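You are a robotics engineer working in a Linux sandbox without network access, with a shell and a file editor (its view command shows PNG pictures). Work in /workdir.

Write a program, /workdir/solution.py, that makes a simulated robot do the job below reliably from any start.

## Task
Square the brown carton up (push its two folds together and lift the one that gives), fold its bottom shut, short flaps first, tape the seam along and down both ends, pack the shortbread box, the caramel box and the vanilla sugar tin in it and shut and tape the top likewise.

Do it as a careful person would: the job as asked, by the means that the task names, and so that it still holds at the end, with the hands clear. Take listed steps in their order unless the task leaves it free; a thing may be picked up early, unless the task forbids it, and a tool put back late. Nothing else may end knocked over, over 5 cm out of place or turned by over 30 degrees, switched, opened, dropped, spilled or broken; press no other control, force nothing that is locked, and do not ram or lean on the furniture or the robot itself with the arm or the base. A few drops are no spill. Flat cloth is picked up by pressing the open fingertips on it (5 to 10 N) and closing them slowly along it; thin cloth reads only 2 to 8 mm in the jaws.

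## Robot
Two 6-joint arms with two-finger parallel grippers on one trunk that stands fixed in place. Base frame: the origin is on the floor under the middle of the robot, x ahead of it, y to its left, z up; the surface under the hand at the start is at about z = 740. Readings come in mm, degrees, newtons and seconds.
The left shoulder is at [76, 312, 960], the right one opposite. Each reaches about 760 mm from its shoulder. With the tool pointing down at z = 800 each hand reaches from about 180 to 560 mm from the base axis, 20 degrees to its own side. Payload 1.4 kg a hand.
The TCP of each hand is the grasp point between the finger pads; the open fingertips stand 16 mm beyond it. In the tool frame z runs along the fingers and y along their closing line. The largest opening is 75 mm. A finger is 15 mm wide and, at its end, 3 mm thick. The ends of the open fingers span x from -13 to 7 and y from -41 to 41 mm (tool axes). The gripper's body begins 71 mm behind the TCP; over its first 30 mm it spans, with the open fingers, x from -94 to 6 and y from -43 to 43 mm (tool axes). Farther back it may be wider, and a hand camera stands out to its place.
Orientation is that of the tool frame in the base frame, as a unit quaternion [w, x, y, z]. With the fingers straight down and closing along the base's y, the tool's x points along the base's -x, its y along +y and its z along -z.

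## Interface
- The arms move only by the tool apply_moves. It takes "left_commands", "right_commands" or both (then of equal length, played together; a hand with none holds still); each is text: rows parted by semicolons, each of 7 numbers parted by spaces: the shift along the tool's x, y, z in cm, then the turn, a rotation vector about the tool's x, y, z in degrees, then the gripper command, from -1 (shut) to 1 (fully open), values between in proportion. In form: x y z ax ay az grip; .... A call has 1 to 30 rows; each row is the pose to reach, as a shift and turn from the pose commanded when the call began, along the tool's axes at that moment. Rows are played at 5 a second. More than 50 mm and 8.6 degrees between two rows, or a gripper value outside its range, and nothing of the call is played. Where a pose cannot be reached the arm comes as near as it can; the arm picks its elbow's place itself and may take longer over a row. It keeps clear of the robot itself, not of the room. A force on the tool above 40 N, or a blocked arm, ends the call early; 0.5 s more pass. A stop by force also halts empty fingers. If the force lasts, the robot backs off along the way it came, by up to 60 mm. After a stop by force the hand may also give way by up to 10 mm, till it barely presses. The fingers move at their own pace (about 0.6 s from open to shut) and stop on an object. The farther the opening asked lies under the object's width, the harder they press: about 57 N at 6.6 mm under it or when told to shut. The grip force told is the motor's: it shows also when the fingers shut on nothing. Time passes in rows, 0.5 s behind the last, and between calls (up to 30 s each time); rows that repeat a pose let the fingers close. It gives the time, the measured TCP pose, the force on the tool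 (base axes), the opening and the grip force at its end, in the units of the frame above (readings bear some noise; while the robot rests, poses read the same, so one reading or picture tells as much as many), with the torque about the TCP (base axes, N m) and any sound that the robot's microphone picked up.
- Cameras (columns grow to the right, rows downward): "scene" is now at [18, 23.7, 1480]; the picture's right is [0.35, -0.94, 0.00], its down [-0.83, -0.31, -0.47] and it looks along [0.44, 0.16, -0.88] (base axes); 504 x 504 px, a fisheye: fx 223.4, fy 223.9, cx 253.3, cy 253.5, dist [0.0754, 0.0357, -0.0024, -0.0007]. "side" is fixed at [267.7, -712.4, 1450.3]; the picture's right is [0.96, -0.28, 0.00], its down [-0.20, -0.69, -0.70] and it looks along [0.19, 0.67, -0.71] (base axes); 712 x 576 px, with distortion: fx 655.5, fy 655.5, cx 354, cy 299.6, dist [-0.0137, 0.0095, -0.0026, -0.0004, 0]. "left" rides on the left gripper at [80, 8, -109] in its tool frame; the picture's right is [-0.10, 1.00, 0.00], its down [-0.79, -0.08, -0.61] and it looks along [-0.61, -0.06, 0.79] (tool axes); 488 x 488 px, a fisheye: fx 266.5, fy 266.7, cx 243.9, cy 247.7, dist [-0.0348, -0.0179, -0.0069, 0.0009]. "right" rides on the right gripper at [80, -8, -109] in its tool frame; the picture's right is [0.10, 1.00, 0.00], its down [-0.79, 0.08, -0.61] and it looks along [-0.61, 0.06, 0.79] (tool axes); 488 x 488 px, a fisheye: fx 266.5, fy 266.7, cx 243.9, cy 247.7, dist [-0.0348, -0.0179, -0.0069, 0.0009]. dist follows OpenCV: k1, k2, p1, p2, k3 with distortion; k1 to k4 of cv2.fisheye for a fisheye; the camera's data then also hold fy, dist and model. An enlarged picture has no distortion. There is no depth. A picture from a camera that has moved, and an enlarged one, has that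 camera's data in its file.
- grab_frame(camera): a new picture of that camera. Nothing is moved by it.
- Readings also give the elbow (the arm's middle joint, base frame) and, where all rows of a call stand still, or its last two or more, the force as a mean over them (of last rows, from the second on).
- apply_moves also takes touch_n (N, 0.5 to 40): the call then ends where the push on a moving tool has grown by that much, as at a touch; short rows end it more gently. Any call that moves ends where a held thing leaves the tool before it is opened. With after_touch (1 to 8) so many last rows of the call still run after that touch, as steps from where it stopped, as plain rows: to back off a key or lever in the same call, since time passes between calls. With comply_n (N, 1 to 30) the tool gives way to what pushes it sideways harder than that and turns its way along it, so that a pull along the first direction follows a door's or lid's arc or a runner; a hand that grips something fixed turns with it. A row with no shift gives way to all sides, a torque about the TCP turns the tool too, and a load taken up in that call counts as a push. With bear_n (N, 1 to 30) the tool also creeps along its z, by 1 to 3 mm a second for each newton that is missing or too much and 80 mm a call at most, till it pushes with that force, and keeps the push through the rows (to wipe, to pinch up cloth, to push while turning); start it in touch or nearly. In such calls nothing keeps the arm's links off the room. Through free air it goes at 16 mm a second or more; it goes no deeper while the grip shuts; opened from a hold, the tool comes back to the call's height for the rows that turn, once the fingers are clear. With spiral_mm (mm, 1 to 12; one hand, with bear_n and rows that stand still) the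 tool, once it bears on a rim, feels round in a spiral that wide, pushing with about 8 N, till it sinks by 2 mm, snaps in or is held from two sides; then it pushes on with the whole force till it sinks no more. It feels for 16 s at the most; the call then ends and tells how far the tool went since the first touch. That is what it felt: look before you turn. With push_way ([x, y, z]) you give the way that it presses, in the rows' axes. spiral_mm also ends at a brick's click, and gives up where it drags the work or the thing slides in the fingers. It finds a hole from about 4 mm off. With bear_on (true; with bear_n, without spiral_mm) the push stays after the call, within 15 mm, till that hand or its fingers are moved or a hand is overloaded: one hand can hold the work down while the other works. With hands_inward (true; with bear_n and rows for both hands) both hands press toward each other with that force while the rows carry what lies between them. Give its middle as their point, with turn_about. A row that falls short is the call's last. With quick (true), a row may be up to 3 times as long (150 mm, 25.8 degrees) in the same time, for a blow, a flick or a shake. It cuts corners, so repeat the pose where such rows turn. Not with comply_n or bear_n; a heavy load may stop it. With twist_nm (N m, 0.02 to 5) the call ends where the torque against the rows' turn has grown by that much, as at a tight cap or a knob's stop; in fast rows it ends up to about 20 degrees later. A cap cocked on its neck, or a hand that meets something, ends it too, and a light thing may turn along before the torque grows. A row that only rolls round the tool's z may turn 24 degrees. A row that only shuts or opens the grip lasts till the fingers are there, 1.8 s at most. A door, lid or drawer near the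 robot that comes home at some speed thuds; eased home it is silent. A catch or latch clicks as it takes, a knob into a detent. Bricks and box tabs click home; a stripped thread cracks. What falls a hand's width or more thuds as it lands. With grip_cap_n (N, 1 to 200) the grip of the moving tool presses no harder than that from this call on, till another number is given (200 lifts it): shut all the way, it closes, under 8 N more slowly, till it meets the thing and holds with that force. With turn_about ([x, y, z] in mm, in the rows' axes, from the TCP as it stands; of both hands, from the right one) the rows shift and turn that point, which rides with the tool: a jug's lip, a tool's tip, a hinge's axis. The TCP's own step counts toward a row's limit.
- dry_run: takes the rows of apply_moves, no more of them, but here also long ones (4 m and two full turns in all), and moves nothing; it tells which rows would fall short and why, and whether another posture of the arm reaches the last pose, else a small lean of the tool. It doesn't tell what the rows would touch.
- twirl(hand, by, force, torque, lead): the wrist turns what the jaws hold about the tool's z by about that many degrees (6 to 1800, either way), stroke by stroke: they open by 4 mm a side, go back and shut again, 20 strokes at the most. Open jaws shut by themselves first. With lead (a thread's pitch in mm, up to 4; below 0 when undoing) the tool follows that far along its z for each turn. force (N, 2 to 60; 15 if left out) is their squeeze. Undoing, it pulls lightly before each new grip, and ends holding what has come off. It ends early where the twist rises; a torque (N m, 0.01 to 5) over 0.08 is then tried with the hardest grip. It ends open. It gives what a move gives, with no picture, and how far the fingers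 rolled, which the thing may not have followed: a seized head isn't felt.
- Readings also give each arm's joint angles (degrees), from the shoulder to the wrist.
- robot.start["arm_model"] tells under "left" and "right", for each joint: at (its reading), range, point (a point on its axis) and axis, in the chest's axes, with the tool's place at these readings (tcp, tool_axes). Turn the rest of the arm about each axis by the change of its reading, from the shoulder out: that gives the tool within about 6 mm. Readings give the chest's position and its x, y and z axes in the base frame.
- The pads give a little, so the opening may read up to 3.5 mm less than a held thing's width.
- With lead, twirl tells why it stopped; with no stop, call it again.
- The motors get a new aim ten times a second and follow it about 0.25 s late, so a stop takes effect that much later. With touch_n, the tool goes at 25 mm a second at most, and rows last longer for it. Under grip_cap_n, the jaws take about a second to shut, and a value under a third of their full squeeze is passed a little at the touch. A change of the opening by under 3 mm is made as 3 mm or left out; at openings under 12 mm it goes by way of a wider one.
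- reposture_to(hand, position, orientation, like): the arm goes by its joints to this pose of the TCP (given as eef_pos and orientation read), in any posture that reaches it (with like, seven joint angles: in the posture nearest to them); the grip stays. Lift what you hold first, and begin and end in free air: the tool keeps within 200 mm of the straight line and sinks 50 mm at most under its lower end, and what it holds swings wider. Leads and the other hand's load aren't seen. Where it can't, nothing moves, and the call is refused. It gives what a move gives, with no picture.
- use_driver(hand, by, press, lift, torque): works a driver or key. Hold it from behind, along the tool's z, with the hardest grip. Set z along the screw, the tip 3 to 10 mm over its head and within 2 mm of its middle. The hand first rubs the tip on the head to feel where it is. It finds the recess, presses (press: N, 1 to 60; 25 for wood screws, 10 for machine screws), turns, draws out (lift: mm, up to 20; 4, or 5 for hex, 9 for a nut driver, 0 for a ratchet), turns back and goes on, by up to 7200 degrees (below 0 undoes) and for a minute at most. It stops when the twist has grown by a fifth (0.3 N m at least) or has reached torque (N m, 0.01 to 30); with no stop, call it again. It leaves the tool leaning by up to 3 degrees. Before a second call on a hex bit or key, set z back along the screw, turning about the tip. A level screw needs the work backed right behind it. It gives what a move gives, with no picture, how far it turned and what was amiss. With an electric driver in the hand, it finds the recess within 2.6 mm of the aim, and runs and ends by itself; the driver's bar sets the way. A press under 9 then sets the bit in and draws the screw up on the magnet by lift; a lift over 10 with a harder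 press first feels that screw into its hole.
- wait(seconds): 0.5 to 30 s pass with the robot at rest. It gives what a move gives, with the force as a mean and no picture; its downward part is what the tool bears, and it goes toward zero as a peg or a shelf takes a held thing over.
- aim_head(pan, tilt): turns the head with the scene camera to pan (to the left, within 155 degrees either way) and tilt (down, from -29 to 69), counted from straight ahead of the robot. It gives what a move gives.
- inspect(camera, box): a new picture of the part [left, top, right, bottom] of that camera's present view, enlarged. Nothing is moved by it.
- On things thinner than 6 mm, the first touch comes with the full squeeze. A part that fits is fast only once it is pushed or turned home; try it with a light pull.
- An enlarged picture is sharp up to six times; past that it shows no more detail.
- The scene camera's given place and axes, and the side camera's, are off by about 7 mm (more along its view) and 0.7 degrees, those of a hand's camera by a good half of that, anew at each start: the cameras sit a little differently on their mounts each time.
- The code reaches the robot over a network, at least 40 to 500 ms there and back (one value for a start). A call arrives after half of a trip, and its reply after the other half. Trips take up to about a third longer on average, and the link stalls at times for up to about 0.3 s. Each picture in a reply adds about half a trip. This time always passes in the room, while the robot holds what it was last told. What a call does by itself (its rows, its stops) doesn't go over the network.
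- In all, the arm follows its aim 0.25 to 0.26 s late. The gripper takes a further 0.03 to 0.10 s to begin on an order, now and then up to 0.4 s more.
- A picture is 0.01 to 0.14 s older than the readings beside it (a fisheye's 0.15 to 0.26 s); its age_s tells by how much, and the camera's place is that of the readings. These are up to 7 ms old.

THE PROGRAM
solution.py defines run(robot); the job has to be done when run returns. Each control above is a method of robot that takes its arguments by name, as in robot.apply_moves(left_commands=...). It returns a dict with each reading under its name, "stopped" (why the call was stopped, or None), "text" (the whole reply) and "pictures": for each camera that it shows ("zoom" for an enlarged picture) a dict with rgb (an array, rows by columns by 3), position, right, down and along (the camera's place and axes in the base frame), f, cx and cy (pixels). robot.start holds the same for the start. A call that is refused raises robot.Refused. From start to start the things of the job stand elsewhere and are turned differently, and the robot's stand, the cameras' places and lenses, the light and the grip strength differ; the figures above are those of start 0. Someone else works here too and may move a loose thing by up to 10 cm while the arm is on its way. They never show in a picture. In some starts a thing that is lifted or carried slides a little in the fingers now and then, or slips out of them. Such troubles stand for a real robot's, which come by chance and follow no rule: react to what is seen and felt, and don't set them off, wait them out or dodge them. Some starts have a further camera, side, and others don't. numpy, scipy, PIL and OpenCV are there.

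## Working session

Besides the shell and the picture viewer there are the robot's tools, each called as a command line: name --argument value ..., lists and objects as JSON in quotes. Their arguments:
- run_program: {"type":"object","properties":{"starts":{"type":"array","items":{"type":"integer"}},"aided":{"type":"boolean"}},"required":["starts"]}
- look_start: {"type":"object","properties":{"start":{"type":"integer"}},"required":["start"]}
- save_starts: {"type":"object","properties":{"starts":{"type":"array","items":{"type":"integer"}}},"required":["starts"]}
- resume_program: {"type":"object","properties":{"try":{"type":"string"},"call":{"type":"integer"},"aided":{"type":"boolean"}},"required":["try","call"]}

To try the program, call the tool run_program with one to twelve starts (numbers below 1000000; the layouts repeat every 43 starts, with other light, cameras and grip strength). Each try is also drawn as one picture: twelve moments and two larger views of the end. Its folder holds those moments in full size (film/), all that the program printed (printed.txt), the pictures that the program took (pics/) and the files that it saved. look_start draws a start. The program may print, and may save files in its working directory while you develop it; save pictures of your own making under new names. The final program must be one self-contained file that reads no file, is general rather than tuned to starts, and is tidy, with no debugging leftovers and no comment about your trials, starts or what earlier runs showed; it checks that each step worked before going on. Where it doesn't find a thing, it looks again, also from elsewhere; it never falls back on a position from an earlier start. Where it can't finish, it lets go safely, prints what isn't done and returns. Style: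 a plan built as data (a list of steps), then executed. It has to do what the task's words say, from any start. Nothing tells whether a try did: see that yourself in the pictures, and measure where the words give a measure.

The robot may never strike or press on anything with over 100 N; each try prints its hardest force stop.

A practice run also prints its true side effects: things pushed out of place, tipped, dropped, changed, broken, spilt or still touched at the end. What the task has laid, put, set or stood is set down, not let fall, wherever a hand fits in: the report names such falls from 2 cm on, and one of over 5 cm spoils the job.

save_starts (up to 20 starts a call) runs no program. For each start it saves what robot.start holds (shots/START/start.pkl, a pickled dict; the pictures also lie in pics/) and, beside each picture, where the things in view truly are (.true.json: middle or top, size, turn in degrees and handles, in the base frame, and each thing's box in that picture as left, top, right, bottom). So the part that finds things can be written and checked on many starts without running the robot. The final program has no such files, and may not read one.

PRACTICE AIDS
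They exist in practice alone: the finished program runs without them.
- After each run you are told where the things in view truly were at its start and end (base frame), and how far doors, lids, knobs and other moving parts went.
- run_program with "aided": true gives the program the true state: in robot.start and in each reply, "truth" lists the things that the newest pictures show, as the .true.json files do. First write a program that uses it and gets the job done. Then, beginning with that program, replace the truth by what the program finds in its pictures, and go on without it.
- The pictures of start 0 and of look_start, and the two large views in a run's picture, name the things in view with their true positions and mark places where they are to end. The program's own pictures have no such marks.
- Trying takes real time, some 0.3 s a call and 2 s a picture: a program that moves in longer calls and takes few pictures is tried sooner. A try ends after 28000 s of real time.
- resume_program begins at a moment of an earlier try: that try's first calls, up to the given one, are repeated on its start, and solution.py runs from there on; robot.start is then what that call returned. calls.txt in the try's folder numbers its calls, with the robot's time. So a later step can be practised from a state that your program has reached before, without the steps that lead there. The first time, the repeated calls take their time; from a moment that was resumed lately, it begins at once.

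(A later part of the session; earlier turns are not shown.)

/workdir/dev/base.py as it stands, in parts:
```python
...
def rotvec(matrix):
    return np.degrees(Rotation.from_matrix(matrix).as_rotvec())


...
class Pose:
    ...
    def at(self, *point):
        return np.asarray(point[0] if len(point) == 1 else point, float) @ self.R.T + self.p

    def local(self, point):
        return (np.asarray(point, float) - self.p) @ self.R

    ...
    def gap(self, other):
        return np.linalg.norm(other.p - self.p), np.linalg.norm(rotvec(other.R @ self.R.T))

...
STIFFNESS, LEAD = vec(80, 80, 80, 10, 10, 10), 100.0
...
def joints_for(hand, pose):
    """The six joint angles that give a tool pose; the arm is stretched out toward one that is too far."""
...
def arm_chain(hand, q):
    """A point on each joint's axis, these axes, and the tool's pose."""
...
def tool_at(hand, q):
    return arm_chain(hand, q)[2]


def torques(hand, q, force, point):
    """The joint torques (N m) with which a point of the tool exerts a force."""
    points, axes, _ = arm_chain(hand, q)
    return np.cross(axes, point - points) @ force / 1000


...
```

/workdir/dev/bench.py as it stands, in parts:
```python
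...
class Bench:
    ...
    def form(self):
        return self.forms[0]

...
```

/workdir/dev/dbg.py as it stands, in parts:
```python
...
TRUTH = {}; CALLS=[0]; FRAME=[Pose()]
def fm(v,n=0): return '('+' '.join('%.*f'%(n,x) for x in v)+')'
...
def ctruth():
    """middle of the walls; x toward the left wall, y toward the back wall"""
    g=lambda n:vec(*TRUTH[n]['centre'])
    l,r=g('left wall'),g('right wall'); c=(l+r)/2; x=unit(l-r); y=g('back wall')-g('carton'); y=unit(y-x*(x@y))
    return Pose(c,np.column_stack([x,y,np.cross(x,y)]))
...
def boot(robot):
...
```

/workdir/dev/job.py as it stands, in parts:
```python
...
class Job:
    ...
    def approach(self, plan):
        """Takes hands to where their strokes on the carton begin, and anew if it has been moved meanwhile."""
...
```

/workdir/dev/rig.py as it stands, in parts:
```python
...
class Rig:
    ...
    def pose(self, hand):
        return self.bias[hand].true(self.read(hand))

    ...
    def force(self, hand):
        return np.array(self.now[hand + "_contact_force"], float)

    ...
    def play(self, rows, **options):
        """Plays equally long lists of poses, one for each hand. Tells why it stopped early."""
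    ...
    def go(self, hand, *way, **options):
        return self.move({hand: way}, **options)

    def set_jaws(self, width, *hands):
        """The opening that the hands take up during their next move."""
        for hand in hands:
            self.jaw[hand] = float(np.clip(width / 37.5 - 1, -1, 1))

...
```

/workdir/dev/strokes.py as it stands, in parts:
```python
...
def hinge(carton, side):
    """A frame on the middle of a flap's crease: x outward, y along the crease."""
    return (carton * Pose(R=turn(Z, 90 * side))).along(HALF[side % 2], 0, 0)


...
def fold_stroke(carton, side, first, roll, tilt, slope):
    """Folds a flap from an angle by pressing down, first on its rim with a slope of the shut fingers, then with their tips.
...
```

```bash
cd /workdir/dev; cat base.py
```

```text
import math
import re
from collections import namedtuple
from itertools import islice, product

import cv2
import numpy as np
from scipy import ndimage, optimize
from scipy.spatial.transform import Rotation

X, Y, Z = np.eye(3)
HANDS = ("left", "right")
SIGN = {"left": 1.0, "right": -1.0}


# ---------------------------------------------------------------- geometry

def vec(*v):
    return np.array(v, float)


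def unit(v):
    v = np.asarray(v, float)
    return v / np.linalg.norm(v)


def cross(a, b):
    return vec(a[1] * b[2] - a[2] * b[1], a[2] * b[0] - a[0] * b[2], a[0] * b[1] - a[1] * b[0])


def sin(degrees):
    return math.sin(math.radians(degrees))


def cos(degrees):
    return math.cos(math.radians(degrees))


def turn(axis, degrees):
    return cv2.Rodrigues(unit(axis) * math.radians(degrees))[0]


def rotvec(matrix):
    return np.degrees(Rotation.from_matrix(matrix).as_rotvec())


def from_rotvec(v):
    return Rotation.from_rotvec(np.radians(v)).as_matrix()


def wrap(degrees, period=360.0):
    return (degrees + period / 2) % period - period / 2


def aim(z, x):
    """Tool axes with the fingers along z and the camera's side towards x."""
    z = unit(z)
    x = unit(np.asarray(x, float) - z * np.dot(x, z))
    return np.array([x, cross(z, x), z]).T


DOWN, FORWARD = aim(-Z, -X), aim(X, -Z)


class Pose:
    """A rigid frame: origin p (mm) and axes R (columns)."""

    def __init__(self, p=(0, 0, 0), R=np.eye(3)):
        self.p, self.R = np.array(p, float), np.array(R, float)

    def __mul__(self, other):
        return Pose(self.p + self.R @ other.p, self.R @ other.R)

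    def inv(self):
        return Pose(-self.R.T @ self.p, self.R.T)

    def at(self, *point):
        return np.asarray(point[0] if len(point) == 1 else point, float) @ self.R.T + self.p

    def local(self, point):
        return (np.asarray(point, float) - self.p) @ self.R

    def moved(self, shift):
        return Pose(self.p + shift, self.R)

    def along(self, *shift):
        return Pose(self.at(*shift), self.R)

    def turned(self, axis, degrees, about=None):
        about = self.p if about is None else np.asarray(about, float)
        R = turn(axis, degrees)
        return Pose(about + R @ (self.p - about), R @ self.R)

    def blend(self, other, t):
        return Pose(self.p + t * (other.p - self.p), from_rotvec(t * rotvec(other.R @ self.R.T)) @ self.R)

    def gap(self, other):
        return np.linalg.norm(other.p - self.p), np.linalg.norm(rotvec(other.R @ self.R.T))

    @property
    def yaw(self):
        return math.degrees(math.atan2(self.R[1, 0], self.R[0, 0]))

    def __repr__(self):
        return "[%.1f %.1f %.1f | x %.2f %.2f %.2f | z %.2f %.2f %.2f]" % (*self.p, *self.R[:, 0], *self.R[:, 2])


def flat_pose(x, y, z, yaw):
    return Pose((x, y, z), turn(Z, yaw))


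# ---------------------------------------------------------------- arm model

UPPER_ARM, FOREARM, WRIST, HAND, TCP_OFFSET = 264.0, (245.0, 60.0), 74.0, 166.3, 44.0
TIP = 16.0
STIFFNESS, LEAD = vec(80, 80, 80, 10, 10, 10), 100.0
JOINT_RANGE = np.array([[-148, 173], [-88, 118], [2, 175], [-88, 88], [2, 178], [-118, 118]], float)


def arm_base(hand):
    return vec(60.0, 300.0 * SIGN[hand], 960.0)


def joints_for(hand, pose):
    """The six joint angles that give a tool pose; the arm is stretched out toward one that is too far."""
    x, z = pose.R[:, 0], pose.R[:, 2]
    wrist = pose.p - TCP_OFFSET * x - HAND * z - arm_base(hand)
    heading = math.atan2(wrist[1], wrist[0])
    out = vec(math.cos(heading), math.sin(heading), 0)
    side = cross(Z, out)
    pitch = math.atan2(-z[2], z @ out)
    r = wrist @ out - WRIST * math.cos(pitch) - 20.0
    h = wrist[2] + WRIST * math.sin(pitch)
    lower = math.hypot(*FOREARM)
    cosine = np.clip((r * r + h * h - UPPER_ARM ** 2 - lower ** 2) / (2 * UPPER_ARM * lower), -1, 1)
    bend = math.acos(cosine)
    q2 = math.atan2(r, h) - math.atan2(lower * math.sin(bend), UPPER_ARM + lower * cosine)
    q3 = bend + math.atan2(FOREARM[1], FOREARM[0])
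    q4 = pitch - (q2 + q3 - math.pi / 2)
    q5 = math.asin(np.clip(z @ side, -1, 1))
    level_x = -out * math.sin(pitch) - Z * math.cos(pitch)
    q6 = math.atan2(cross(level_x, x) @ z, level_x @ x)
    s = SIGN[hand]
    q = np.degrees([-s * heading, q2, q3, q4, math.pi / 2 + s * q5, -s * q6])
    q[3] = wrap(q[3])
    return q


def arm_chain(hand, q):
    """A point on each joint's axis, these axes, and the tool's pose."""
    s = SIGN[hand]
    R = turn(Z, -s * q[0])
    pitch_axis = R[:, 1]
    shoulder = arm_base(hand) + R @ vec(20, 0, 0)
    R = R @ turn(Y, q[1])
    elbow = shoulder + R @ vec(0, 0, UPPER_ARM)
    R = R @ turn(Y, q[2] - 90)
    wrist = elbow + R @ vec(FOREARM[0], 0, FOREARM[1])
    R = R @ turn(Y, q[3])
    swivel, swivel_axis = wrist + R @ vec(WRIST, 0, 0), s * R[:, 2]
    R = R @ turn(Z, s * (q[4] - 90)) @ turn(X, -s * q[5])
    return (np.array([arm_base(hand), shoulder, elbow, wrist, swivel, swivel]),
            np.array([-s * Z, pitch_axis, pitch_axis, pitch_axis, swivel_axis, -s * R[:, 0]]),
            Pose(swivel + R @ vec(HAND, 0, -TCP_OFFSET), R @ FORWARD))


def tool_at(hand, q):
    return arm_chain(hand, q)[2]


def torques(hand, q, force, point):
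    """The joint torques (N m) with which a point of the tool exerts a force."""
    points, axes, _ = arm_chain(hand, q)
    return np.cross(axes, point - points) @ force / 1000


def pressing(hand, pose, force, point, lead=LEAD):
    """The command under which the soft arm rests at a pose while a point of it exerts a force.

    The command leads the tool by a limited way only, or the arm would count as blocked.
    """
    q = joints_for(hand, pose)
    give = np.degrees(torques(hand, q, force, point) / STIFFNESS)
    return tool_at(hand, q + give * lead / max(lead, pose.gap(tool_at(hand, q + give))[0]))


def margin(hand, pose):
    """Degrees left to the nearest joint limit; below zero the pose is out of reach."""
    q = joints_for(hand, pose)
    return min(np.min(q - JOINT_RANGE[:, 0]), np.min(JOINT_RANGE[:, 1] - q), q[2] - 22.0)


# ---------------------------------------------------------------- room taken by the arms

TABLE = 740.0
STAND = Pose((0, 0, 790)), vec(172, 407, 107)


def hand_balls(opening):
    """Balls (x, y, z, radius) in the tool frame that cover the gripper and its camera, from the tips on."""
    finger = np.array([(0, 2, 11, 6), (-2, 4, 0, 8), (-8, 7, -14, 13), (-20, 10, -32, 18), (-5, 12, -50, 14),
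                       (-40, 12, -48, 18), (-75, 12, -62, 20)]) + vec(0, opening / 2, 0, 0)
    half = np.vstack([finger, [(x, 25, -88, 20) for x in (-12, -44, -76)]])
    return np.vstack([np.hstack([half, half * vec(1, -1, 1, 1)]).reshape(-1, 4),
                      [(-44, 0, -120, 38), (-44, 0, -166, 40), (15, 0, -125, 16), (45, 0, -128, 16), (80, 0, -120, 27)]])


def arm_balls(hand, q, balls):
    """Centres and radii of the balls that cover the whole arm, for many postures at once."""
    q = np.radians(np.atleast_2d(q))
    s = SIGN[hand]

    def about(axis, angles):
        return Rotation.from_rotvec(angles[:, None] * axis).as_matrix()

    R = about(Z, -s * q[:, 0])
    shoulder = arm_base(hand) + R @ vec(20, 0, 0)
    R = R @ about(Y, q[:, 1])
    elbow = shoulder + R @ vec(0, 0, UPPER_ARM)
    R = R @ about(Y, q[:, 2] - math.pi / 2)
    knuckle, wrist = (elbow + R @ vec(along, 0, FOREARM[1]) for along in (40, FOREARM[0]))
    R = R @ about(Y, q[:, 3])
    swivel, motor = (wrist + R @ vec(WRIST, 0, up) for up in (0, 62))
    R = R @ about(Z, s * (q[:, 4] - math.pi / 2)) @ about(X, -s * q[:, 5])
    on_tool = vec(HAND, 0, -TCP_OFFSET) + balls[:, :3] @ FORWARD.T
    spans = (shoulder, elbow, 4), (knuckle, wrist, 6), (swivel, motor, 2)
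    links = [np.linspace(a, b, n, axis=1) for a, b, n in spans]
    centres = np.concatenate([swivel[:, None] + np.einsum("nij,kj->nki", R, on_tool), *links], axis=1)
    return centres, np.r_[balls[:, 3], np.full(12, 44.0)]


def box_distance(points, frame, half):
    q = np.abs(frame.local(points)) - half
    return np.linalg.norm(np.maximum(q, 0), axis=-1) + np.minimum(q.max(-1), 0)


def panel_distance(points, corner, u, v):
    a, b = (np.clip((points - corner) @ side / (side @ side), 0, 1)[..., None] for side in (u, v))
    return np.linalg.norm(points - corner - a * u - b * v, axis=-1)


def clearance(arm, boxes=(), other_arm=None):
    """The least distance from an arm to the table, the robot's stand, the boxes and the other arm."""
    centres, radii = arm
    near = np.minimum(centres[..., 2] - TABLE, np.linalg.norm(centres[..., :2], axis=-1) - 45.0)
    for frame, half in (STAND, *boxes):
        near = np.minimum(near, box_distance(centres, frame, half))
    if other_arm is not None:
        for centre, radius in zip(other_arm[0][0], other_arm[1]):
            near = np.minimum(near, np.linalg.norm(centres - centre, axis=-1) - radius)
    return (near - radii).min(-1)


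# ---------------------------------------------------------------- cameras

class View:
    """A picture with its camera: projects points and casts rays."""

    def __init__(self, data):
        self.rgb = data["rgb"]
        self.pose = Pose(data["position"], np.column_stack([data["right"], data["down"], data["along"]]))
        self.f = vec(data["f"], data.get("fy", data["f"]))
        self.c = vec(data["cx"], data["cy"])
        self.k = np.array(data["dist"], float) if data.get("model") == "fisheye" else None
        self.clear = np.ones(self.rgb.shape[:2], np.uint8)

    def hide(self, centres, radii):
        """Notes the parts of the picture that balls cover."""
        depths = self.pose.local(centres)[:, 2]
        for (u, v), radius, depth in zip(self.project(centres), radii, depths):
            if depth > radius + 20:
                cv2.circle(self.clear, (int(u), int(v)), int(self.f[0] * (radius + 2) / depth), 0, -1)

    def bent(self, angle):
        a2 = angle * angle
        return angle * (1 + a2 * (self.k[0] + a2 * (self.k[1] + a2 * (self.k[2] + a2 * self.k[3]))))

    def project(self, points):
        q = self.pose.local(points)
        if self.k is None:
            return q[..., :2] / np.maximum(q[..., 2:], 1e-6) * self.f + self.c
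        r = np.maximum(np.linalg.norm(q[..., :2], axis=-1, keepdims=True), 1e-9)
        return q[..., :2] / r * self.bent(np.minimum(np.arctan2(r, q[..., 2:]), 1.5)) * self.f + self.c

    def rays(self, pixels):
        d = (np.asarray(pixels, float) - self.c) / self.f
        if self.k is None:
            q = np.concatenate([d, np.ones(d.shape[:-1] + (1,))], -1)
            q /= np.linalg.norm(q, axis=-1, keepdims=True)
        else:
            r = np.maximum(np.linalg.norm(d, axis=-1, keepdims=True), 1e-9)
            table = np.linspace(0, 1.5, 300)
            angle = np.interp(r, self.bent(table), table)
            q = np.concatenate([d / r * np.sin(angle), np.cos(angle)], -1)
        return q @ self.pose.R.T

    def on_level(self, pixels, z):
        d = self.rays(pixels)
        return self.pose.p + d * ((z - self.pose.p[2]) / d[..., 2:])

    def shows(self, points):
        uv = self.project(points)
        return np.all((uv > 2) & (uv < vec(*self.rgb.shape[1::-1]) - 3), axis=-1)

    def sample(self, points, image=None):
        uv = self.project(points).astype(np.float32)
        image = self.rgb if image is None else image
        return cv2.remap(image, uv[..., 0], uv[..., 1], cv2.INTER_LINEAR, borderMode=cv2.BORDER_REPLICATE)


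def level_grid(xs, ys, z, pitch):
    x, y = np.meshgrid(np.arange(*xs, pitch), np.arange(*ys, pitch), indexing="ij")
    return np.stack([x, y, np.full(x.shape, z)], -1)
```

```bash
cd /workdir; ls; ls tries | tail -5; for r in 098_start2 103_start0; do d=$(ls -d tries/*$r* 2>/dev/null); echo $d; grep -n "bear_n" $d/calls.txt | cut -c1-60 | head -8; done; cat dev/mk.sh dev/pr.sh
```

```text
__pycache__
dev
pics
runs
shots
solution.py
start0


#!/bin/bash
# usage: mk.sh exp.py [run[_start] checkpoint] -> builds ../solution.py from the parts
cd /workdir/dev
cat base.py rig.py $(cat parts.txt 2>/dev/null) dbg.py > ../solution.py
if [ -n "$2" ]; then r=${2%_*}; s='*'; [[ $2 == *_* ]] && s=${2#*_}; d=$(ls -d /workdir/runs/$(printf %03d $r)_start$s); f=$(find $d -name ck_$3.txt | head -1); echo "RESUME = $(cat $f)" >> ../solution.py; echo "try $(basename $d) call $(grep -o "^{'calls':[0-9]*" $f | cut -d: -f2)"; fi
cat $1 >> ../solution.py && python3 lint.py
#!/bin/bash
# pr.sh [N[_start]] [from step] [to step]
d=$(ls -d /workdir/runs/* | sort -t/ -k4 -n | tail -1)
if [ -n "$1" ] && [ "$1" != last ]; then r=${1%_*}; s='*'; [[ $1 == *_* ]] && s=${1#*_}; d=$(ls -d /workdir/runs/$(printf %03d $r)_start$s); fi
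for x in $d; do echo $x; awk -v a=${2:-0} -v b=${3:-99} '/^== /{n=$2} n>=a && n<=b' $x/printed.txt | cut -c1-170; donels: cannot access 'tries': No such file or directory
grep: /calls.txt: No such file or directory
grep: /calls.txt: No such file or directory
```

```bash
cd /workdir/dev; cat plan.py
```

```text
# ---------------------------------------------------------------- choosing how and where

AMPLE, ENOUGH = 15.0, 3.0
ARMS_APART = 35.0


def poses_of(keys):
    return [key if isinstance(key, Pose) else key.pose for key in keys]


def arm_in(hand, poses, opening, padding=0.0):
    """The balls that cover an arm in some poses, with a padding around its links."""
    balls = hand_balls(opening)
    centres, radii = arm_balls(hand, [joints_for(hand, pose) for pose in poses], balls)
    return centres, radii + padding * (np.arange(len(radii)) >= len(balls))


class Planner:
    """Picks, among the ways to do a thing, one that the arms reach with room to spare."""

    def __init__(self, bench):
        self.bench = bench

    def ease(self, hand, keys, opening=0.0, carried=(), beside=None, panels=(), ignore=("carton",)):
        """The least of the joints' margins (degrees) and of the room around the arm, weighted alike.

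        The arm is to keep clear of the other hand's key beside it, and all but the fingers' ends of the panels.
        """
        least = AMPLE
        for pose in poses_of(keys):
            least = min(least, margin(hand, pose))
            if least < 0:
                return -50.0
        least = min(least, *(margin(hand, aim_of(hand, key)) + 4 for key in keys))
        postures = [joints_for(hand, pose) for pose in poses_of(keys)]
        arm = arm_balls(hand, postures, np.vstack([hand_balls(opening)[6:], *carried]))
        boxes = [box for name, box in self.bench.boxes.items() if name not in ignore]
        room = [clearance(arm, boxes).min()]
        if beside is not None:
            aims = arm_in(hand, [aim_of(hand, key) for key in keys], opening)
            room += [clearance(arm, (), arm_in(other(hand), [beside.pose], PIN_OPENING, ARMS_APART + 10)).min(),
                     clearance(aims, (), arm_in(other(hand), [aim_of(other(hand), beside)], 25, ARMS_APART)).min()]
        room += [2 * (panel_distance(arm[0], *panel) - arm[1]).min() for panel in panels]
        return min(least, min(room) / 1.5 + 3)

    def both(self, strokes):
        return min(self.ease(hand, keys) for hand, keys in strokes.items())

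    @staticmethod
    def best(options, judge, wanted=AMPLE):
        """The ease of the first option that is as easy as wanted, or else of the easiest, and that option."""
        best = -99.0, None
        for option in options:
            best = max(best, (judge(*option), option), key=lambda pair: pair[0])
            if best[0] >= wanted:
                break
        return best

    def footing(self, frame, half, ignore=("carton",), overhang=10):
        """How far a rectangle on the table stays from the table's edge and from the things on it."""
        rim = frame.at(outline(-vec(*half, 0), 2 * half[0] * X, 2 * half[1] * Y, 15)[:, :3]) * (1, 1, 0) + (TABLE + 5) * Z
        return min(rim[:, 0].min() - self.bench.edge + overhang,
                   *(box_distance(rim, *box).min() for name, box in self.bench.boxes.items() if name not in ignore))

    def folding(self, carton, side, wanted=AMPLE):
        """The hand with which to fold a flap, and its roll, tilt and slope."""
        options = product(HANDS, range(-90, 91, 15), range(-45, 46, 15), (22, 17))
        options = sorted(options, key=lambda how: abs(how[1]) / 3 + abs(how[2]) + abs(how[3] - 22))
        panels = placed([flap_panel(k, 0 if k % 2 else 85) for k in range(4) if k % 2 != side % 2], carton)
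        return self.best(options, lambda hand, *how: self.ease(
            hand, fold_stroke(carton, side, -3, *how)[::3], panels=panels), wanted)

    def taping(self, carton, wanted=AMPLE, leans=(15, 25, 5, 35)):
        """The ease of the whole run with the gun, the lean of the grip on it, and how the left hand holds and pins."""
        def running(grip, places, beside=None):
            return self.ease("right", tape_stroke(carton, grip, places), 22, gun_balls(grip), beside, ignore=both)

        def helping(grip, places, stroke):
            ease = self.ease("left", stroke[:1] + stroke[-1:], PIN_OPENING, ignore=both)
            return ease if ease < 0 else min(ease, running(grip, places, stroke[-1]))

        def judge(lean):
            grip, first, last = gun_grip(lean), up_the_end(5)[::2] + ON_TO_THE_TOP[::2], down_the_end(7) + cutting(57)[1:]
            least = running(grip, first + ALONG_THE_SEAM + last + OFF_THE_END)
            if least < 0:
                return least
            held, hold = self.best(product((60, 70, 50), (0, -20, 20)),
                                   lambda *how: helping(grip, first[::4], hold_stroke(carton, *how)), wanted)
            pinned, pin = self.best(product((0, 180), (60, 72), (-55, -40, -70)),
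                                    lambda *how: helping(grip, last, pin_stroke(carton, *how)), wanted)
            hows[lean] = lean, hold, pin
            return min(least, held, pinned)

        both, hows = ("carton", "gun"), {}
        ease, (lean,) = self.best(zip(leans), judge, wanted)
        return ease, hows.get(lean)

    def handling(self, poses, grip):
        """How easily the gun is taken by a grip, or laid down, at some poses."""
        return self.ease("right", [key for pose in poses for key in reaching(pose * grip)], 55, ignore=["gun"])

    def gun_moving(self, gun, goal):
        """The grip by which the gun is best moved from one pose to another."""
        grips = [(gun_grip(lean, working),) for working in (False, True) for lean in (15, 0, 30, -15)]
        return self.best(grips, lambda grip: self.handling((gun, goal), grip), 10)

    def parking(self, gun, grip):
        """A pose for the gun, near the one it has, in which the hand reaches a grip."""
        def judge(place):
            room = min(self.footing(place.along(x, y, 0), half, ("gun", "gun board"), 150)
                       for x, y, half in ((-70, -18, (80, 25)), (75, 0, (85, 65))))
            ease = min(self.handling([place], grip), room / 2)
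            return min(ease, self.gun_moving(gun, place)[0]) if ease > 0 else ease

        places = [gun.turned(Z, yaw, gun.at(GUN_HUB)).moved(vec(x, y, 0))
                  for yaw in range(-60, 121, 10) for x in (0, -30, 30, -60) for y in (0, -20, 20)]
        return self.best(zip(sorted(places, key=lambda place: np.dot(gun.gap(place), (0.2, 1)))), judge, 10)

    def sealing(self, carton, wanted):
        least = self.taping(carton, wanted)[0]
        for side in range(4):
            least = min(least, self.folding(carton, side, wanted)[0]) if least > ENOUGH else least
        return least

    def sealing_place(self, height):
        """A free place where all flaps can be folded and taped."""
        usual = flat_pose(450, -150, TABLE + height, 130)
        places = [usual.moved(vec(x, y, 0)).turned(Z, yaw) for x in range(-105, 40, 15) for y in range(-120, 41, 20)
                  for yaw in (-15, -12, -8, -4, 0, 2)]
        places = [(place, self.footing(place, vec(*HALF) + 2))
                  for place in sorted(places, key=lambda place: np.dot(usual.gap(place), (1, 3)))]
        ease, (place, _) = self.best([(place, room) for place, room in places if room > 10][:80],
                                     lambda place, room: min(self.sealing(place, 10), room / 2), 10)
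        if ease < 0:
            raise Trouble("there is no place to seal the carton at")
        return place

    def elbow_room(self, flat, along):
        """The room around the flat carton, and for a finger beside each of its folds."""
        left, right = (self.footing(flat.along(along, y, 0), (25, 2)) for y in (112, -265))
        return min(left - 8, right - 6, self.footing(flat.along(0, -75, 0), (126, 186), overhang=35) + 3)

    def squeezing(self, flat):
        """How easily the flat carton is squeezed where it lies, and where and with what tilt the fingers do it."""
        def judge(*how):
            hardest = [arm_in(hand, [aim_of(hand, key, 2 * LEAD)], 0) for hand, key in squeeze_keys(flat, *how, 28, 6).items()]
            room = min((box_distance(centres, *STAND) - radii).min() for centres, radii in hardest)
            return min(self.elbow_room(flat, how[0]), self.both(squeeze_strokes(flat, *how)), room / 2 + 5)

        return self.best(product((0, -25, 25), (15, 25, 5, 35)), judge, 12)

    def flat_place(self, flat):
        """Where to slide the flat carton, so that it can be squeezed and later be raised by its near end."""
        def room(place):
            return min((place.at(0, -60, 0)[0] - 365) / 5, self.elbow_room(place, 0), 9)

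        def judge(place):
            return min(room(place), self.squeezing(place)[0])

        places = [flat.moved(vec(x, y, 0)).turned(Z, yaw, flat.at(x, y - 75, 0))
                  for x in range(-60, 101, 20) for y in range(-48, 49, 6) for yaw in (0, -8, 8)]
        places.sort(key=lambda place: np.dot(flat.gap(place), (1, 4)) - 30 * room(place))
        ease, (place,) = self.best(zip(places[:40]), judge, room(places[0]) - 1)
        return flat if judge(flat) > min(ease - 3, ENOUGH) else place

    def overturning(self, tube, skew):
        """How far to slide the leaning carton while tipping it over, and where and with what tilt the fingers do it."""
        def judge(shift, *how):
            strokes, away, over = overturn_strokes(tube, skew, shift, *how)
            room = self.footing(tube.along(0, 22 - shift, 0), (126, HALF[0] + 22))
            return min(room + 10, self.both(strokes), self.ease("left", [away]), self.ease("right", over))

        shifts = sorted((100, 65, 35, 0), key=lambda shift: abs(tube.p[1] - shift + 160))
        return self.best(product(shifts, (0, -25, 25), (15, 25, 5, 35)), judge, 8)

    @staticmethod
    def flap_grips(side, bend):
        """The grips on a flap with which the hand stays clear of the carton, before and after it shuts."""
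        def room(grip, flap, opening):
            balls = hand_balls(opening)
            centres = flap_grip(Pose(), side, *grip, bend, flap).at(balls[:, :3])
            return min((panel_distance(centres, *panel) - balls[:, 3])[14 * (k == 4 + side and not opening):].min()
                       for k, panel in enumerate(carton_panels([-flap * (k == side) for k in range(4)], TALL)))

        grips = [(facing, roll, -share * roll) for roll in sorted(range(-70, 71, 10), key=abs)
                 for facing in (1, -1) for share in (0.4, 1.0)]
        return [grip for grip in grips if min(room(grip, 0, PINCH_OPENING), room(grip, bend, 0)) > 2]

    def raising(self, lying, height, goal):
        """The place, a goal or one near it, at which to stand the carton up, and the hand and its grip on the upper flap."""
        def keys(place, grip, bend, sag=0):
            return pinch_stroke(raising(lying, place, height, bend, sag), 3, grip)

        def judge(place, hand, grip, bend, sag):
            return min(self.ease(hand, keys(place, grip, bend, sag)[4:], 30), starts[hand, grip, bend]) - sag / 12

        starts = {(hand, grip, bend): self.ease(hand, keys(goal, grip, bend)[:4], PINCH_OPENING) - bend / 15 - abs(grip[2]) / 40
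                  for bend in (15, 28, 40, 50) for grip in self.flap_grips(3, bend) for hand in HANDS}
        hows = sorted(starts, key=starts.get, reverse=True)
        hows = [how for how in hows if starts[how] > min(4, starts[hows[0]] - 2)]
        places = [flat_pose(x, y, TABLE + height, heading) for x in range(290, 460, 25) for y in range(-280, 30, 35)
                  for heading in (80, 95, 110)]
        places = [place for place in sorted(places, key=lambda place: np.dot(goal.gap(place), (1, 2)))
                  if self.footing(place, vec(*HALF) + 2) > 14]
        return self.best([(goal, *how, sag) for sag in (0, 12) for how in hows]
                         + [(place, *how, sag) for sag in (0, 12) for place in places[:30] for how in hows[:12]], judge, 4)

    def clamping(self, path, wanted=10):
        """The ease of clamping the carton along a path, and how each hand is turned for it."""
        def judge(hand, *how):
            keys = clamp_stroke(hand, path, *how)
            ease = self.ease(hand, keys[-1:2:-2] + keys[:2])
            for (pose, _), key in ((path[0], keys[3]), (path[-1], keys[-3])) if ease > 0 else ():
                room = box_distance(key.pose.at(balls[:, :3]), pose * path[0][0].inv() * box, half) - balls[:, 3]
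                ease = min(ease, room.min() + 6)
            return ease

        (box, half), balls, turned, least, hows = self.bench.boxes["carton"], hand_balls(0)[6:], path[-1][1], AMPLE, {}
        options = list(product((0, 30, 60, -30, 90, -60, 120, -90), (45, 35, 60), range(0, 106, 15)))
        options.sort(key=lambda how: abs(how[2] - turned / 2 - 20) / 2 + abs(how[0]) / 3 + abs(how[1] - 45))
        for hand in HANDS[::-1]:
            ease, hows[hand] = self.best(options, lambda *how: judge(hand, *how), wanted)
            least = min(least, ease)
            if least < 0:
                break
        return least, hows

    def rolling(self, start, goal):
        """The path along which to roll the carton over to a free place, from which it can be stood up at a goal."""
        def judge(place, follow):
            ease = self.clamping(rolling(start, place, follow), 7)[0]
            return min(ease, self.raising(place, SHORT, goal)[0] + 3) if ease > ENOUGH else ease - 20

        usual = flat_pose(420, -170, TABLE, 12)
        places = [usual.moved(vec(x, y, 0)).turned(Z, yaw) for x in range(-75, 60, 25) for y in range(-90, 150, 30)
                  for yaw in (-24, -12, 0, 12)]
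        places = [place for place in sorted(places, key=lambda place: np.dot(usual.gap(place), (1, 3)))
                  if self.footing(place, (TALL / 2, HALF[0] + 2)) > 8]
        return self.best(product(places[:25], (65, 90)), judge, 7)

    def taking(self, hand, name, place, *how):
        """How easily a hand takes one of the goods from a place, or leaves it there."""
        pose = place * goods_grip(2 * self.bench.boxes[name][1], PACKING[name][0], *how)
        return self.ease(hand, [pose, reaching(pose)[0], pose.moved(30 * Z)], 75, ignore=[name])

    def picking(self, hand, name, place):
        """How a hand best takes one of the goods from a place; the right one has to hold it squarely."""
        hows = [(1,), (-1,)] if hand == "right" else sorted(
            product((1, -1), range(-60, 61, 15), range(-21, 22, 7), (0, -10, 10, -18, 18)),
            key=lambda how: np.dot(np.abs(how[1:]), (1, 2.5, 2.5)))
        return self.best(hows, lambda *how: self.taking(hand, name, place, *how), 6)

    def free_spots(self, name):
        """Places on the bare table between the arms for one of the goods, with room for the fingers."""
        half = self.bench.boxes[name][1]
        places = [flat_pose(x, y, TABLE + half[2], yaw) for x in range(250, 480, 15) for y in range(-120, 141, 15)
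                  for yaw in range(0, 180, 20)]
        places.sort(key=lambda place: math.hypot(place.p[0] - 340, place.p[1]))
        return (place for place in places if self.footing(place, half[:2] + (0, 10), [name], 5) > 10)

    def relaying(self, name, pitch):
        """A place at which the left hand can leave one of the goods for the right one, and which way it faces there."""
        def judge(place, facing):
            ease = self.taking("left", name, place, facing, pitch)
            return min(ease, self.picking("right", name, place)[0]) if ease > 0 else ease

        return self.best(((place, facing) for place in islice(self.free_spots(name), 100) for facing in (1, -1)), judge, 7)

    def packing(self, carton, name):
        """The ease of lowering one of the goods into the carton, and the stroke that does it."""
        size, lane = 2 * self.bench.boxes[name][1], PACKING[name][1]
        strokes = [lane_stroke(carton, size, lane, facing, lean) if lane else top_stroke(carton, size, 40, lean)
                   for lean in (0, 6, 12) for facing in (1, -1)]
        ease, (stroke,) = self.best(zip(strokes), lambda keys: self.ease("right", keys, size[1], ignore=("carton", name)), 7)
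        return ease, stroke

    def filling(self, carton, names):
        """How easily some goods are brought into the carton, were it to stand at a place."""
        boxes, kept = self.bench.boxes, self.bench.boxes["carton"]
        boxes["carton"] = carton.along(0, 0, FLAP - TALL / 2), vec(HALF[0] + 2, HALF[1] + 6, TALL / 2)
        least = min(self.packing(carton, name)[0] for name in names)
        if least > 0:
            least = min(least, self.relaying(names[0], 0)[0])
        boxes["carton"] = kept
        return least

    def packing_place(self, names):
        """A free place for filling the carton, as near as can be to where it will be sealed."""
        sealing = self.sealing_place(SHORT)
        places = [sealing.moved(vec(x, y, 0)).turned(Z, yaw) for x in range(-75, 30, 25) for y in range(-150, 31, 30)
                  for yaw in (0, -15, -30)]
        places = [place for place in sorted(places, key=lambda place: np.dot(sealing.gap(place), (1, 2)))
                  if self.footing(place, vec(*HALF) + 2) > 10]
        return self.best(zip(places), lambda place: self.filling(place, names), 7)[1][0]
```

```bash
cd /workdir/runs; ls | tail -12; for d in 098_start2 103_start0; do echo $d; grep -n -B1 "bear_n" $d/calls.txt | sed -E 's/(commands[^,]{30})[^,]*/\1/g' | cut -c1-260 | head -8; done; cat 103_start0/printed.txt | cut -c1-200
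```

```text
092_start2
093_start2
094_start2
095_start2
096_start2
097_start2
098_start2
099_start2
100_start2
101_start2
102_start0
103_start0
098_start2
103_start0
## 1 left (0, 45, 22) q (53 44 57 33 86 98)
  k1 want(9 28 75) at(9 27 72) F(0 3 0) rot(-0 -0 -0) flap -1 carton(0 0 0) tilt 0 lead 3
   !stop 150 stopped in row 11 (left hand): the arm was blocked (hand on something 
        L(396 -250 985) F(1 -1 -0) R(290 -390 983) F(0 -1 -1) <> c(386 -190 866) y-50 t90 bb=-8 lb=85 rb=81 lw=87 
Traceback (most recent call last):
  File "solution.py", line 2452, in run
    try_fold(job,1,'left',(0,45,22))
    ~~~~~~~~^^^^^^^^^^^^^^^^^^^^^^^^
  File "solution.py", line 2441, in try_fold
    elif i==2: rig.go(hand,k._replace(force=-6*Z),step=8); rig.press({hand:[k._replace(force=-F*Z)]},F,step=10,hold=2)
                                                           ~~~~~~~~~^^^^^^^^^^^^^^^^^^^^^^^^^^^^^^^^^^^^^^^^^^^^^^^^^^
  File "solution.py", line 467, in press
    self.move({hand: [aim_of(hand, key, 2 * LEAD) for key in way] for hand, way in ways.items()}, bear_n=force, **options)
    ~~~~~~~~~^^^^^^^^^^^^^^^^^^^^^^^^^^^^^^^^^^^^^^^^^^^^^^^^^^^^^^^^^^^^^^^^^^^^^^^^^^^^^^^^^^^^^^^^^^^^^^^^^^^^^^^^^^^^^
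  File "solution.py", line 459, in move
    raise Trouble("a move was stopped: %s" % stopped)
<run_path>.Trouble: a move was stopped: stopped in row 11 (left hand): the arm was blocked (hand on something outside); the commanded pose is now the measured one
```

```bash
cd /workdir/runs; tail -8 103_start0/calls.txt | cut -c1-250; echo; sed -n 108,128p 098_start2/calls.txt | cut -c1-200; cat 098_start2/printed.txt | cut -c1-170 | head -30; echo; cat 102_start0/printed.txt | cut -c1-170 | head -40
```

```text
143 385.7 s apply_moves
144 391.9 s apply_moves
145 392.0 s inspect
146 398.6 s apply_moves
147 398.7 s inspect
148 400.6 s apply_moves
149 402.8 s apply_moves
150 406.1 s apply_moves

108 264.0 s inspect
109 270.3 s apply_moves
110 274.2 s apply_moves
111 274.4 s inspect
112 276.4 s apply_moves
113 278.9 s apply_moves
114 280.8 s apply_moves
115 283.3 s apply_moves
116 285.0 s apply_moves
117 287.3 s apply_moves
118 289.4 s apply_moves
119 291.7 s apply_moves
120 293.4 s apply_moves
121 295.2 s apply_moves
122 297.1 s apply_moves
123 300.2 s apply_moves
124 305.3 s apply_moves
125 309.6 s apply_moves
126 315.3 s apply_moves
127 320.0 s apply_moves
128 326.3 s apply_moves
== 2 push the carton's folds together [0] call 84 t 167 cpu 0
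  see carton (349 -149 -2) sc 0.71 sk2 lying err (-2.6 -0.4 -0.1)
  see carton (389 -142 -3) sc 0.64 sk2 lying err (-2.1 -0.5 0.1)
  see carton (388 -142 -3) sc 0.68 sk2 lying err (-2.7 -0.5 0.3)
  see carton (389 -141 -3) sc 0.64 sk2 lying err (-2.1 -0.3 0.2)
  see carton (389 -141 -3) sc 0.68 sk2 lying err (-2.1 -0.3 0.2)
  see carton (380 -137 2) sc 0.65 sk2 lying err (-2.5 -1.0 0.8)
  see carton (380 -138 2) sc 0.67 sk2 lying err (-2.5 -1.6 0.8)
   plant left 8 739.1 732.3
   plant right 8 738.9 730.9
   sq (-8 110 1) (-11 -265 0) (-2 5 0) (-4 -5 12) 375 <> c(386 -140 742) y-90 t0 lw=2 
   sq (-9 108 2) (-9 -264 0) (-0 8 5) (-1 -9 1) 372 <> c(387 -140 742) y-90 t0 lw=2 
   sq (-9 106 3) (-3 -261 7) (-2 15 1) (-1 -15 -1) 367 <> c(388 -139 744) y-89 t1 lw=2 
   sq (-9 105 2) (23 -258 41) (-5 22 13) (1 -22 2) 366 <> c(396 -137 754) y-85 t6 lw=2 
   sq (-8 113 1) (6 -252 75) (-1 8 4) (-0 -10 3) 372 <> c(390 -134 764) y-88 t12 lw=2 
   sq (8 110 2) (34 -252 47) (-3 25 14) (1 -26 2) 365 <> c(400 -132 755) y-83 t7 lw=2 
   sq (-1 122 1) (-1 -245 70) (1 7 2) (1 -9 1) 373 <> c(384 -126 762) y-88 t11 lw=2 
   sq (14 114 1) (33 -247 48) (-3 28 16) (0 -29 2) 365 <> c(397 -127 755) y-83 t7 lw=2 
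   sq (-5 124 2) (-4 -243 67) (0 8 3) (-0 -7 0) 373 <> c(380 -123 761) y-88 t10 lw=2 
TROUBLE the carton's folds do not give @ ['squeeze']
 <> c(379 -125 742) y-89 t0 lw=2 
  see carton (377 -126 2) sc 0.66 sk2 lying err (-2.7 -0.6 0.8)
== 2 push the carton's folds together [1] call 150 t 370 cpu 37
  see carton (377 -126 2) sc 0.68 sk2 lying err (-2.7 -1.2 0.8)
  see carton (378 -131 2) sc 0.65 sk2 lying err (-3.1 -0.3 0.1)
  see carton (378 -131 2) sc 0.67 sk2 lying err (-3.1 -0.3 0.1)
  see carton (378 -131 2) sc 0.65 sk2 lying err (-2.5 -0.0 0.2)
  see carton (378 -132 2) sc 0.68 sk2 lying err (-3.1 -0.6 0.3)
  see carton (378 -131 2) sc 0.65 sk2 lying err (-3.1 -0.4 0.3)
  see carton (378 -132 2) sc 0.66 sk2 lying err (-3.1 -1.0 0.3)

## 1 left (0, 45, 22) q (53 44 57 33 86 98)
  k1 want(9 28 75) at(9 27 73) F(0 5 1) rot(-0 -0 -0) flap -1 carton(0 0 0) tilt 0 lead 2
  k2 want(3 28 78) at(5 24 67) F(0 -2 8) rot(-2 1 -0) flap 0 carton(-0 -0 0) tilt 0 lead 90
  k3 want(-18 28 76) at(-6 24 66) F(2 -1 9) rot(-2 -0 -2) flap 6 carton(-3 -1 0) tilt 0 lead 93
  k4 want(-46 28 62) at(-24 25 65) F(2 1 8) rot(-0 -2 -3) flap 15 carton(-8 -1 0) tilt 1 lead 94
  k5 want(-70 28 31) at(-44 30 60) F(2 -3 11) rot(3 -2 -4) flap 26 carton(-15 4 0) tilt 1 lead 108
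   !stop 157 stopped in row 5 (left hand): the arm was blocked (hand on something o
        L(452 -207 948) F(-1 1 2) R(290 -390 983) F(-1 0 0) <> c(411 -183 866) y-49 t90 bb=-8 fb=48 lb=88 rb=85 bt=3 lw=88 
Traceback (most recent call last):
  File "solution.py", line 2446, in run
    try_fold(job,1,'left',(0,45,22),True)
    ~~~~~~~~^^^^^^^^^^^^^^^^^^^^^^^^^^^^^
  File "solution.py", line 2437, in try_fold
    rig.go(hand,k,step=(7,8,6)[min(i-1,2)])
    ~~~~~~^^^^^^^^^^^^^^^^^^^^^^^^^^^^^^^^^
  File "solution.py", line 474, in go
    return self.move({hand: way}, **options)
           ~~~~~~~~~^^^^^^^^^^^^^^^^^^^^^^^^
  File "solution.py", line 456, in move
    raise Trouble("a move was stopped: %s" % stopped)
<run_path>.Trouble: a move was stopped: stopped in row 5 (left hand): the arm was blocked (hand on something outside); the commanded pose is now the measured one
```

```bash
cd /workdir/dev; cat > e.py <<'EOF'
def run(robot):
    job=boot(robot); QUIET[0]=True
    rig,bench=job.rig,job.bench; hand='left'; side=1; rig.set_jaws(0,hand)
    keys=job.approach(lambda c:{hand:fold_stroke(c,side,min(bench.form.flaps[side],50),0,45,22)})[hand]
    H=hinge(bench.carton,side); c0=ctruth(); name='front bottom flap'
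    def lead():
        read=rig.read(hand); q=joints_for(hand,read)
        load=torques(hand,q,rig.force(hand),read.p)+arm_chain(hand,q)[1]@rig.now[hand+'_wrist_torque']
        return tool_at(hand,q-np.degrees(load/STIFFNESS)).p-read.p
    def rep(tag,k):
        P=rig.pose(hand); pt=P.at(k.pose.local(k.point)); c=ctruth()
        print('  %s t%.1f want%s at%s F%s rot%s flap %.0f carton%s tilt %.0f lead%s'%(tag,rig.now['clock'],fm(H.local(k.point)),fm(H.local(pt)),fm(rig.force(hand)@H.R),fm(rotvec(P.R@k.pose.R.T)@H.R),TRUTH[name]['now'],fm((c.p-c0.p)@H.R),c.gap(c0)[1],fm(lead()@H.R)))
    rig.go(hand,keys[1],step=7); rep('k1',keys[1])
    k=keys[2]._replace(force=-8*Z); rig.go(hand,k,step=8); rep('k2',k)
    for n in (3,10,20):
        r=rig.play({hand:[rig.sent[hand]]*n},bear_n=15); rep('bear %d %s'%(n,r),k); print(rig.now['text'][:400].split('clock')[0])
        if r: return
    for i in range(3,len(keys)):
        k=keys[i]._replace(force=-8*Z)
        rig.go(hand,k,step=6,bear_n=15 if i<6 else 12); rep('k%d'%i,k)
EOF
./mk.sh e.py 92_0 7
```

```text
try 092_start0 call 145
built
```

resume_program --try "092_start0" --call 145 --aided true

```text
start 0: the program ran to its end; ended at 412 s after 7 calls; force stops 0; side effects: none; picture: runs/104_start0/film.png
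truly, at the start (base frame, mm): brown carton middle [430.0, -99.0, 742.0], turned -92.0 degrees; shortbread box middle [607.0, 149.0, 769.0], turned 58.0 degrees; brown carton inside top [385.0, -97.0, 818.0], turned -92.0 degrees; caramel box middle [517.0, 203.0, 766.0], turned 62.0 degrees; vanilla sugar tin middle [431.0, 266.0, 768.0], turned 66.0 degrees; brown carton front bottom flap middle [341.0, -95.0, 742.0], turned to 0.0 degrees (shut 90.0, open 0.0); brown carton left bottom flap middle [346.0, -60.0, 748.0], turned to 0.0 degrees (shut 90.0, open 0.0); brown carton back bottom flap middle [334.0, -245.0, 751.0], turned to 0.0 degrees (shut 90.0, open 0.0); brown carton left wall middle [431.0, -64.0, 748.0], turned to 2.0 degrees (shut 90.0, open 0.0); brown carton right bottom flap middle [337.0, -280.0, 744.0], turned to -0.0 degrees (shut 90.0, open 0.0); brown carton back wall middle [423.0, -249.0, 751.0], turned to 178.0 degrees (shut 90.0, open 0.0); brown carton right wall middle [421.0, -284.0, 744.0], turned to 2.0 degrees (shut 90.0, open 0.0); brown carton left top flap middle [516.0, -67.0, 748.0], turned to 0.0 degrees (shut 90.0, open 0.0); brown carton front top flap middle [518.0, -103.0, 742.0], turned to 0.0 degrees (shut 90.0, open 0.0); brown carton back top flap middle [512.0, -252.0, 751.0], turned to 0.0 degrees (shut 90.0, open 0.0); brown carton right top flap middle [506.0, -287.0, 744.0], turned to -0.0 degrees (shut 90.0, open 0.0)
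truly, at the end (base frame, mm): brown carton middle [387.0, -195.0, 866.0], turned -49.0 degrees; shortbread box middle [607.0, 149.0, 769.0], turned 58.0 degrees; brown carton inside top [445.0, -145.0, 911.0], turned -49.0 degrees; caramel box middle [517.0, 203.0, 766.0], turned 62.0 degrees; vanilla sugar tin middle [431.0, 266.0, 768.0], turned 66.0 degrees; brown carton front bottom flap middle [388.0, -195.0, 955.0], turned to 0.2 degrees (shut 90.0, open 0.0); brown carton right bottom flap middle [497.0, -202.0, 919.0], turned to 80.8 degrees (shut 90.0, open 0.0); brown carton left bottom flap middle [398.0, -93.0, 916.0], turned to 85.2 degrees (shut 90.0, open 0.0); brown carton right wall middle [521.0, -232.0, 866.0], turned to 87.4 degrees (shut 90.0, open 0.0); brown carton back bottom flap middle [512.0, -96.0, 955.0], turned to -8.5 degrees (shut 90.0, open 0.0); brown carton front top flap middle [388.0, -195.0, 778.0], turned to 0.8 degrees (shut 90.0, open 0.0); brown carton back wall middle [508.0, -99.0, 866.0], turned to 92.6 degrees (shut 90.0, open 0.0); brown carton left wall middle [374.0, -63.0, 866.0], turned to 87.4 degrees (shut 90.0, open 0.0); brown carton right top flap middle [521.0, -232.0, 782.0], turned to 0.0 degrees (shut 90.0, open 0.0); brown carton left top flap middle [374.0, -63.0, 782.0], turned to -0.0 degrees (shut 90.0, open 0.0); brown carton back top flap middle [508.0, -100.0, 778.0], turned to 0.3 degrees (shut 90.0, open 0.0)
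truly, parts that move: brown carton front bottom flap turns from 90 (shut) to 0 (open) degrees: 0 at the start, -1.3 to 0.3 on the way, 0.2 at the end; brown carton left bottom flap turns from 90 (shut) to 0 (open) degrees: 0 at the start, 0 to 85.2 on the way, 85.2 at the end; brown carton back bottom flap turns from 90 (shut) to 0 (open) degrees: 0 at the start, -8.5 to 0 on the way, -8.5 at the end; brown carton left wall turns from 90 (shut) to 0 (open) degrees: 2 at the start, 2 to 87.4 on the way, 87.4 at the end; brown carton right bottom flap turns from 90 (shut) to 0 (open) degrees: -0 at the start, -0 to 81.2 on the way, 80.8 at the end; brown carton back wall turns from 90 (shut) to 0 (open) degrees: 178 at the start, 92.6 to 178 on the way, 92.6 at the end; brown carton right wall turns from 90 (shut) to 0 (open) degrees: 2 at the start, 2 to 87.4 on the way, 87.4 at the end; brown carton left top flap turns from 90 (shut) to 0 (open) degrees: 0 at the start, 0 to 0 on the way, -0 at the end
  k1 t400.6 want(9 27 75) at(9 27 72) F(0 2 0) rot(-0 0 -0) flap -1 carton(0 0 0) tilt 0 lead(-0 -5 -7)
  k2 t403.2 want(2 27 78) at(5 24 68) F(0 -0 6) rot(-1 0 -1) flap 0 carton(-1 -1 0) tilt 0 lead(-6 -20 -56)
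  bear 3 None t404.5 want(2 27 78) at(5 24 68) F(0 -0 9) rot(-1 0 -1) flap 0 carton(-1 -1 0) tilt 1 lead(-6 -34 -82)

  bear 10 None t407.1 want(2 27 78) at(6 30 68) F(-0 -4 12) rot(2 -0 -1) flap 0 carton(1 1 2) tilt 1 lead(-10 -34 -100)

   !stop 152 stopped in row 20 (left hand): the arm was blocked (hand on something 
        L(407 -265 994) F(-0 1 -0) R(290 -390 983) F(-0 0 -0) <> c(387 -195 866) y-49 t90 bb=-8 lb=85 rb=81 lw=87 
  bear 20 stopped in row 20 (left hand): the arm was blocked (hand on something outside); the commanded pose is now the measured one t412.2 want(2 27 78) at(9 46 79) F(-0 -1 -0) rot(8 -1 -1) flap 0 carton(2 3 0) tilt 1 lead(-1 2 4)
```

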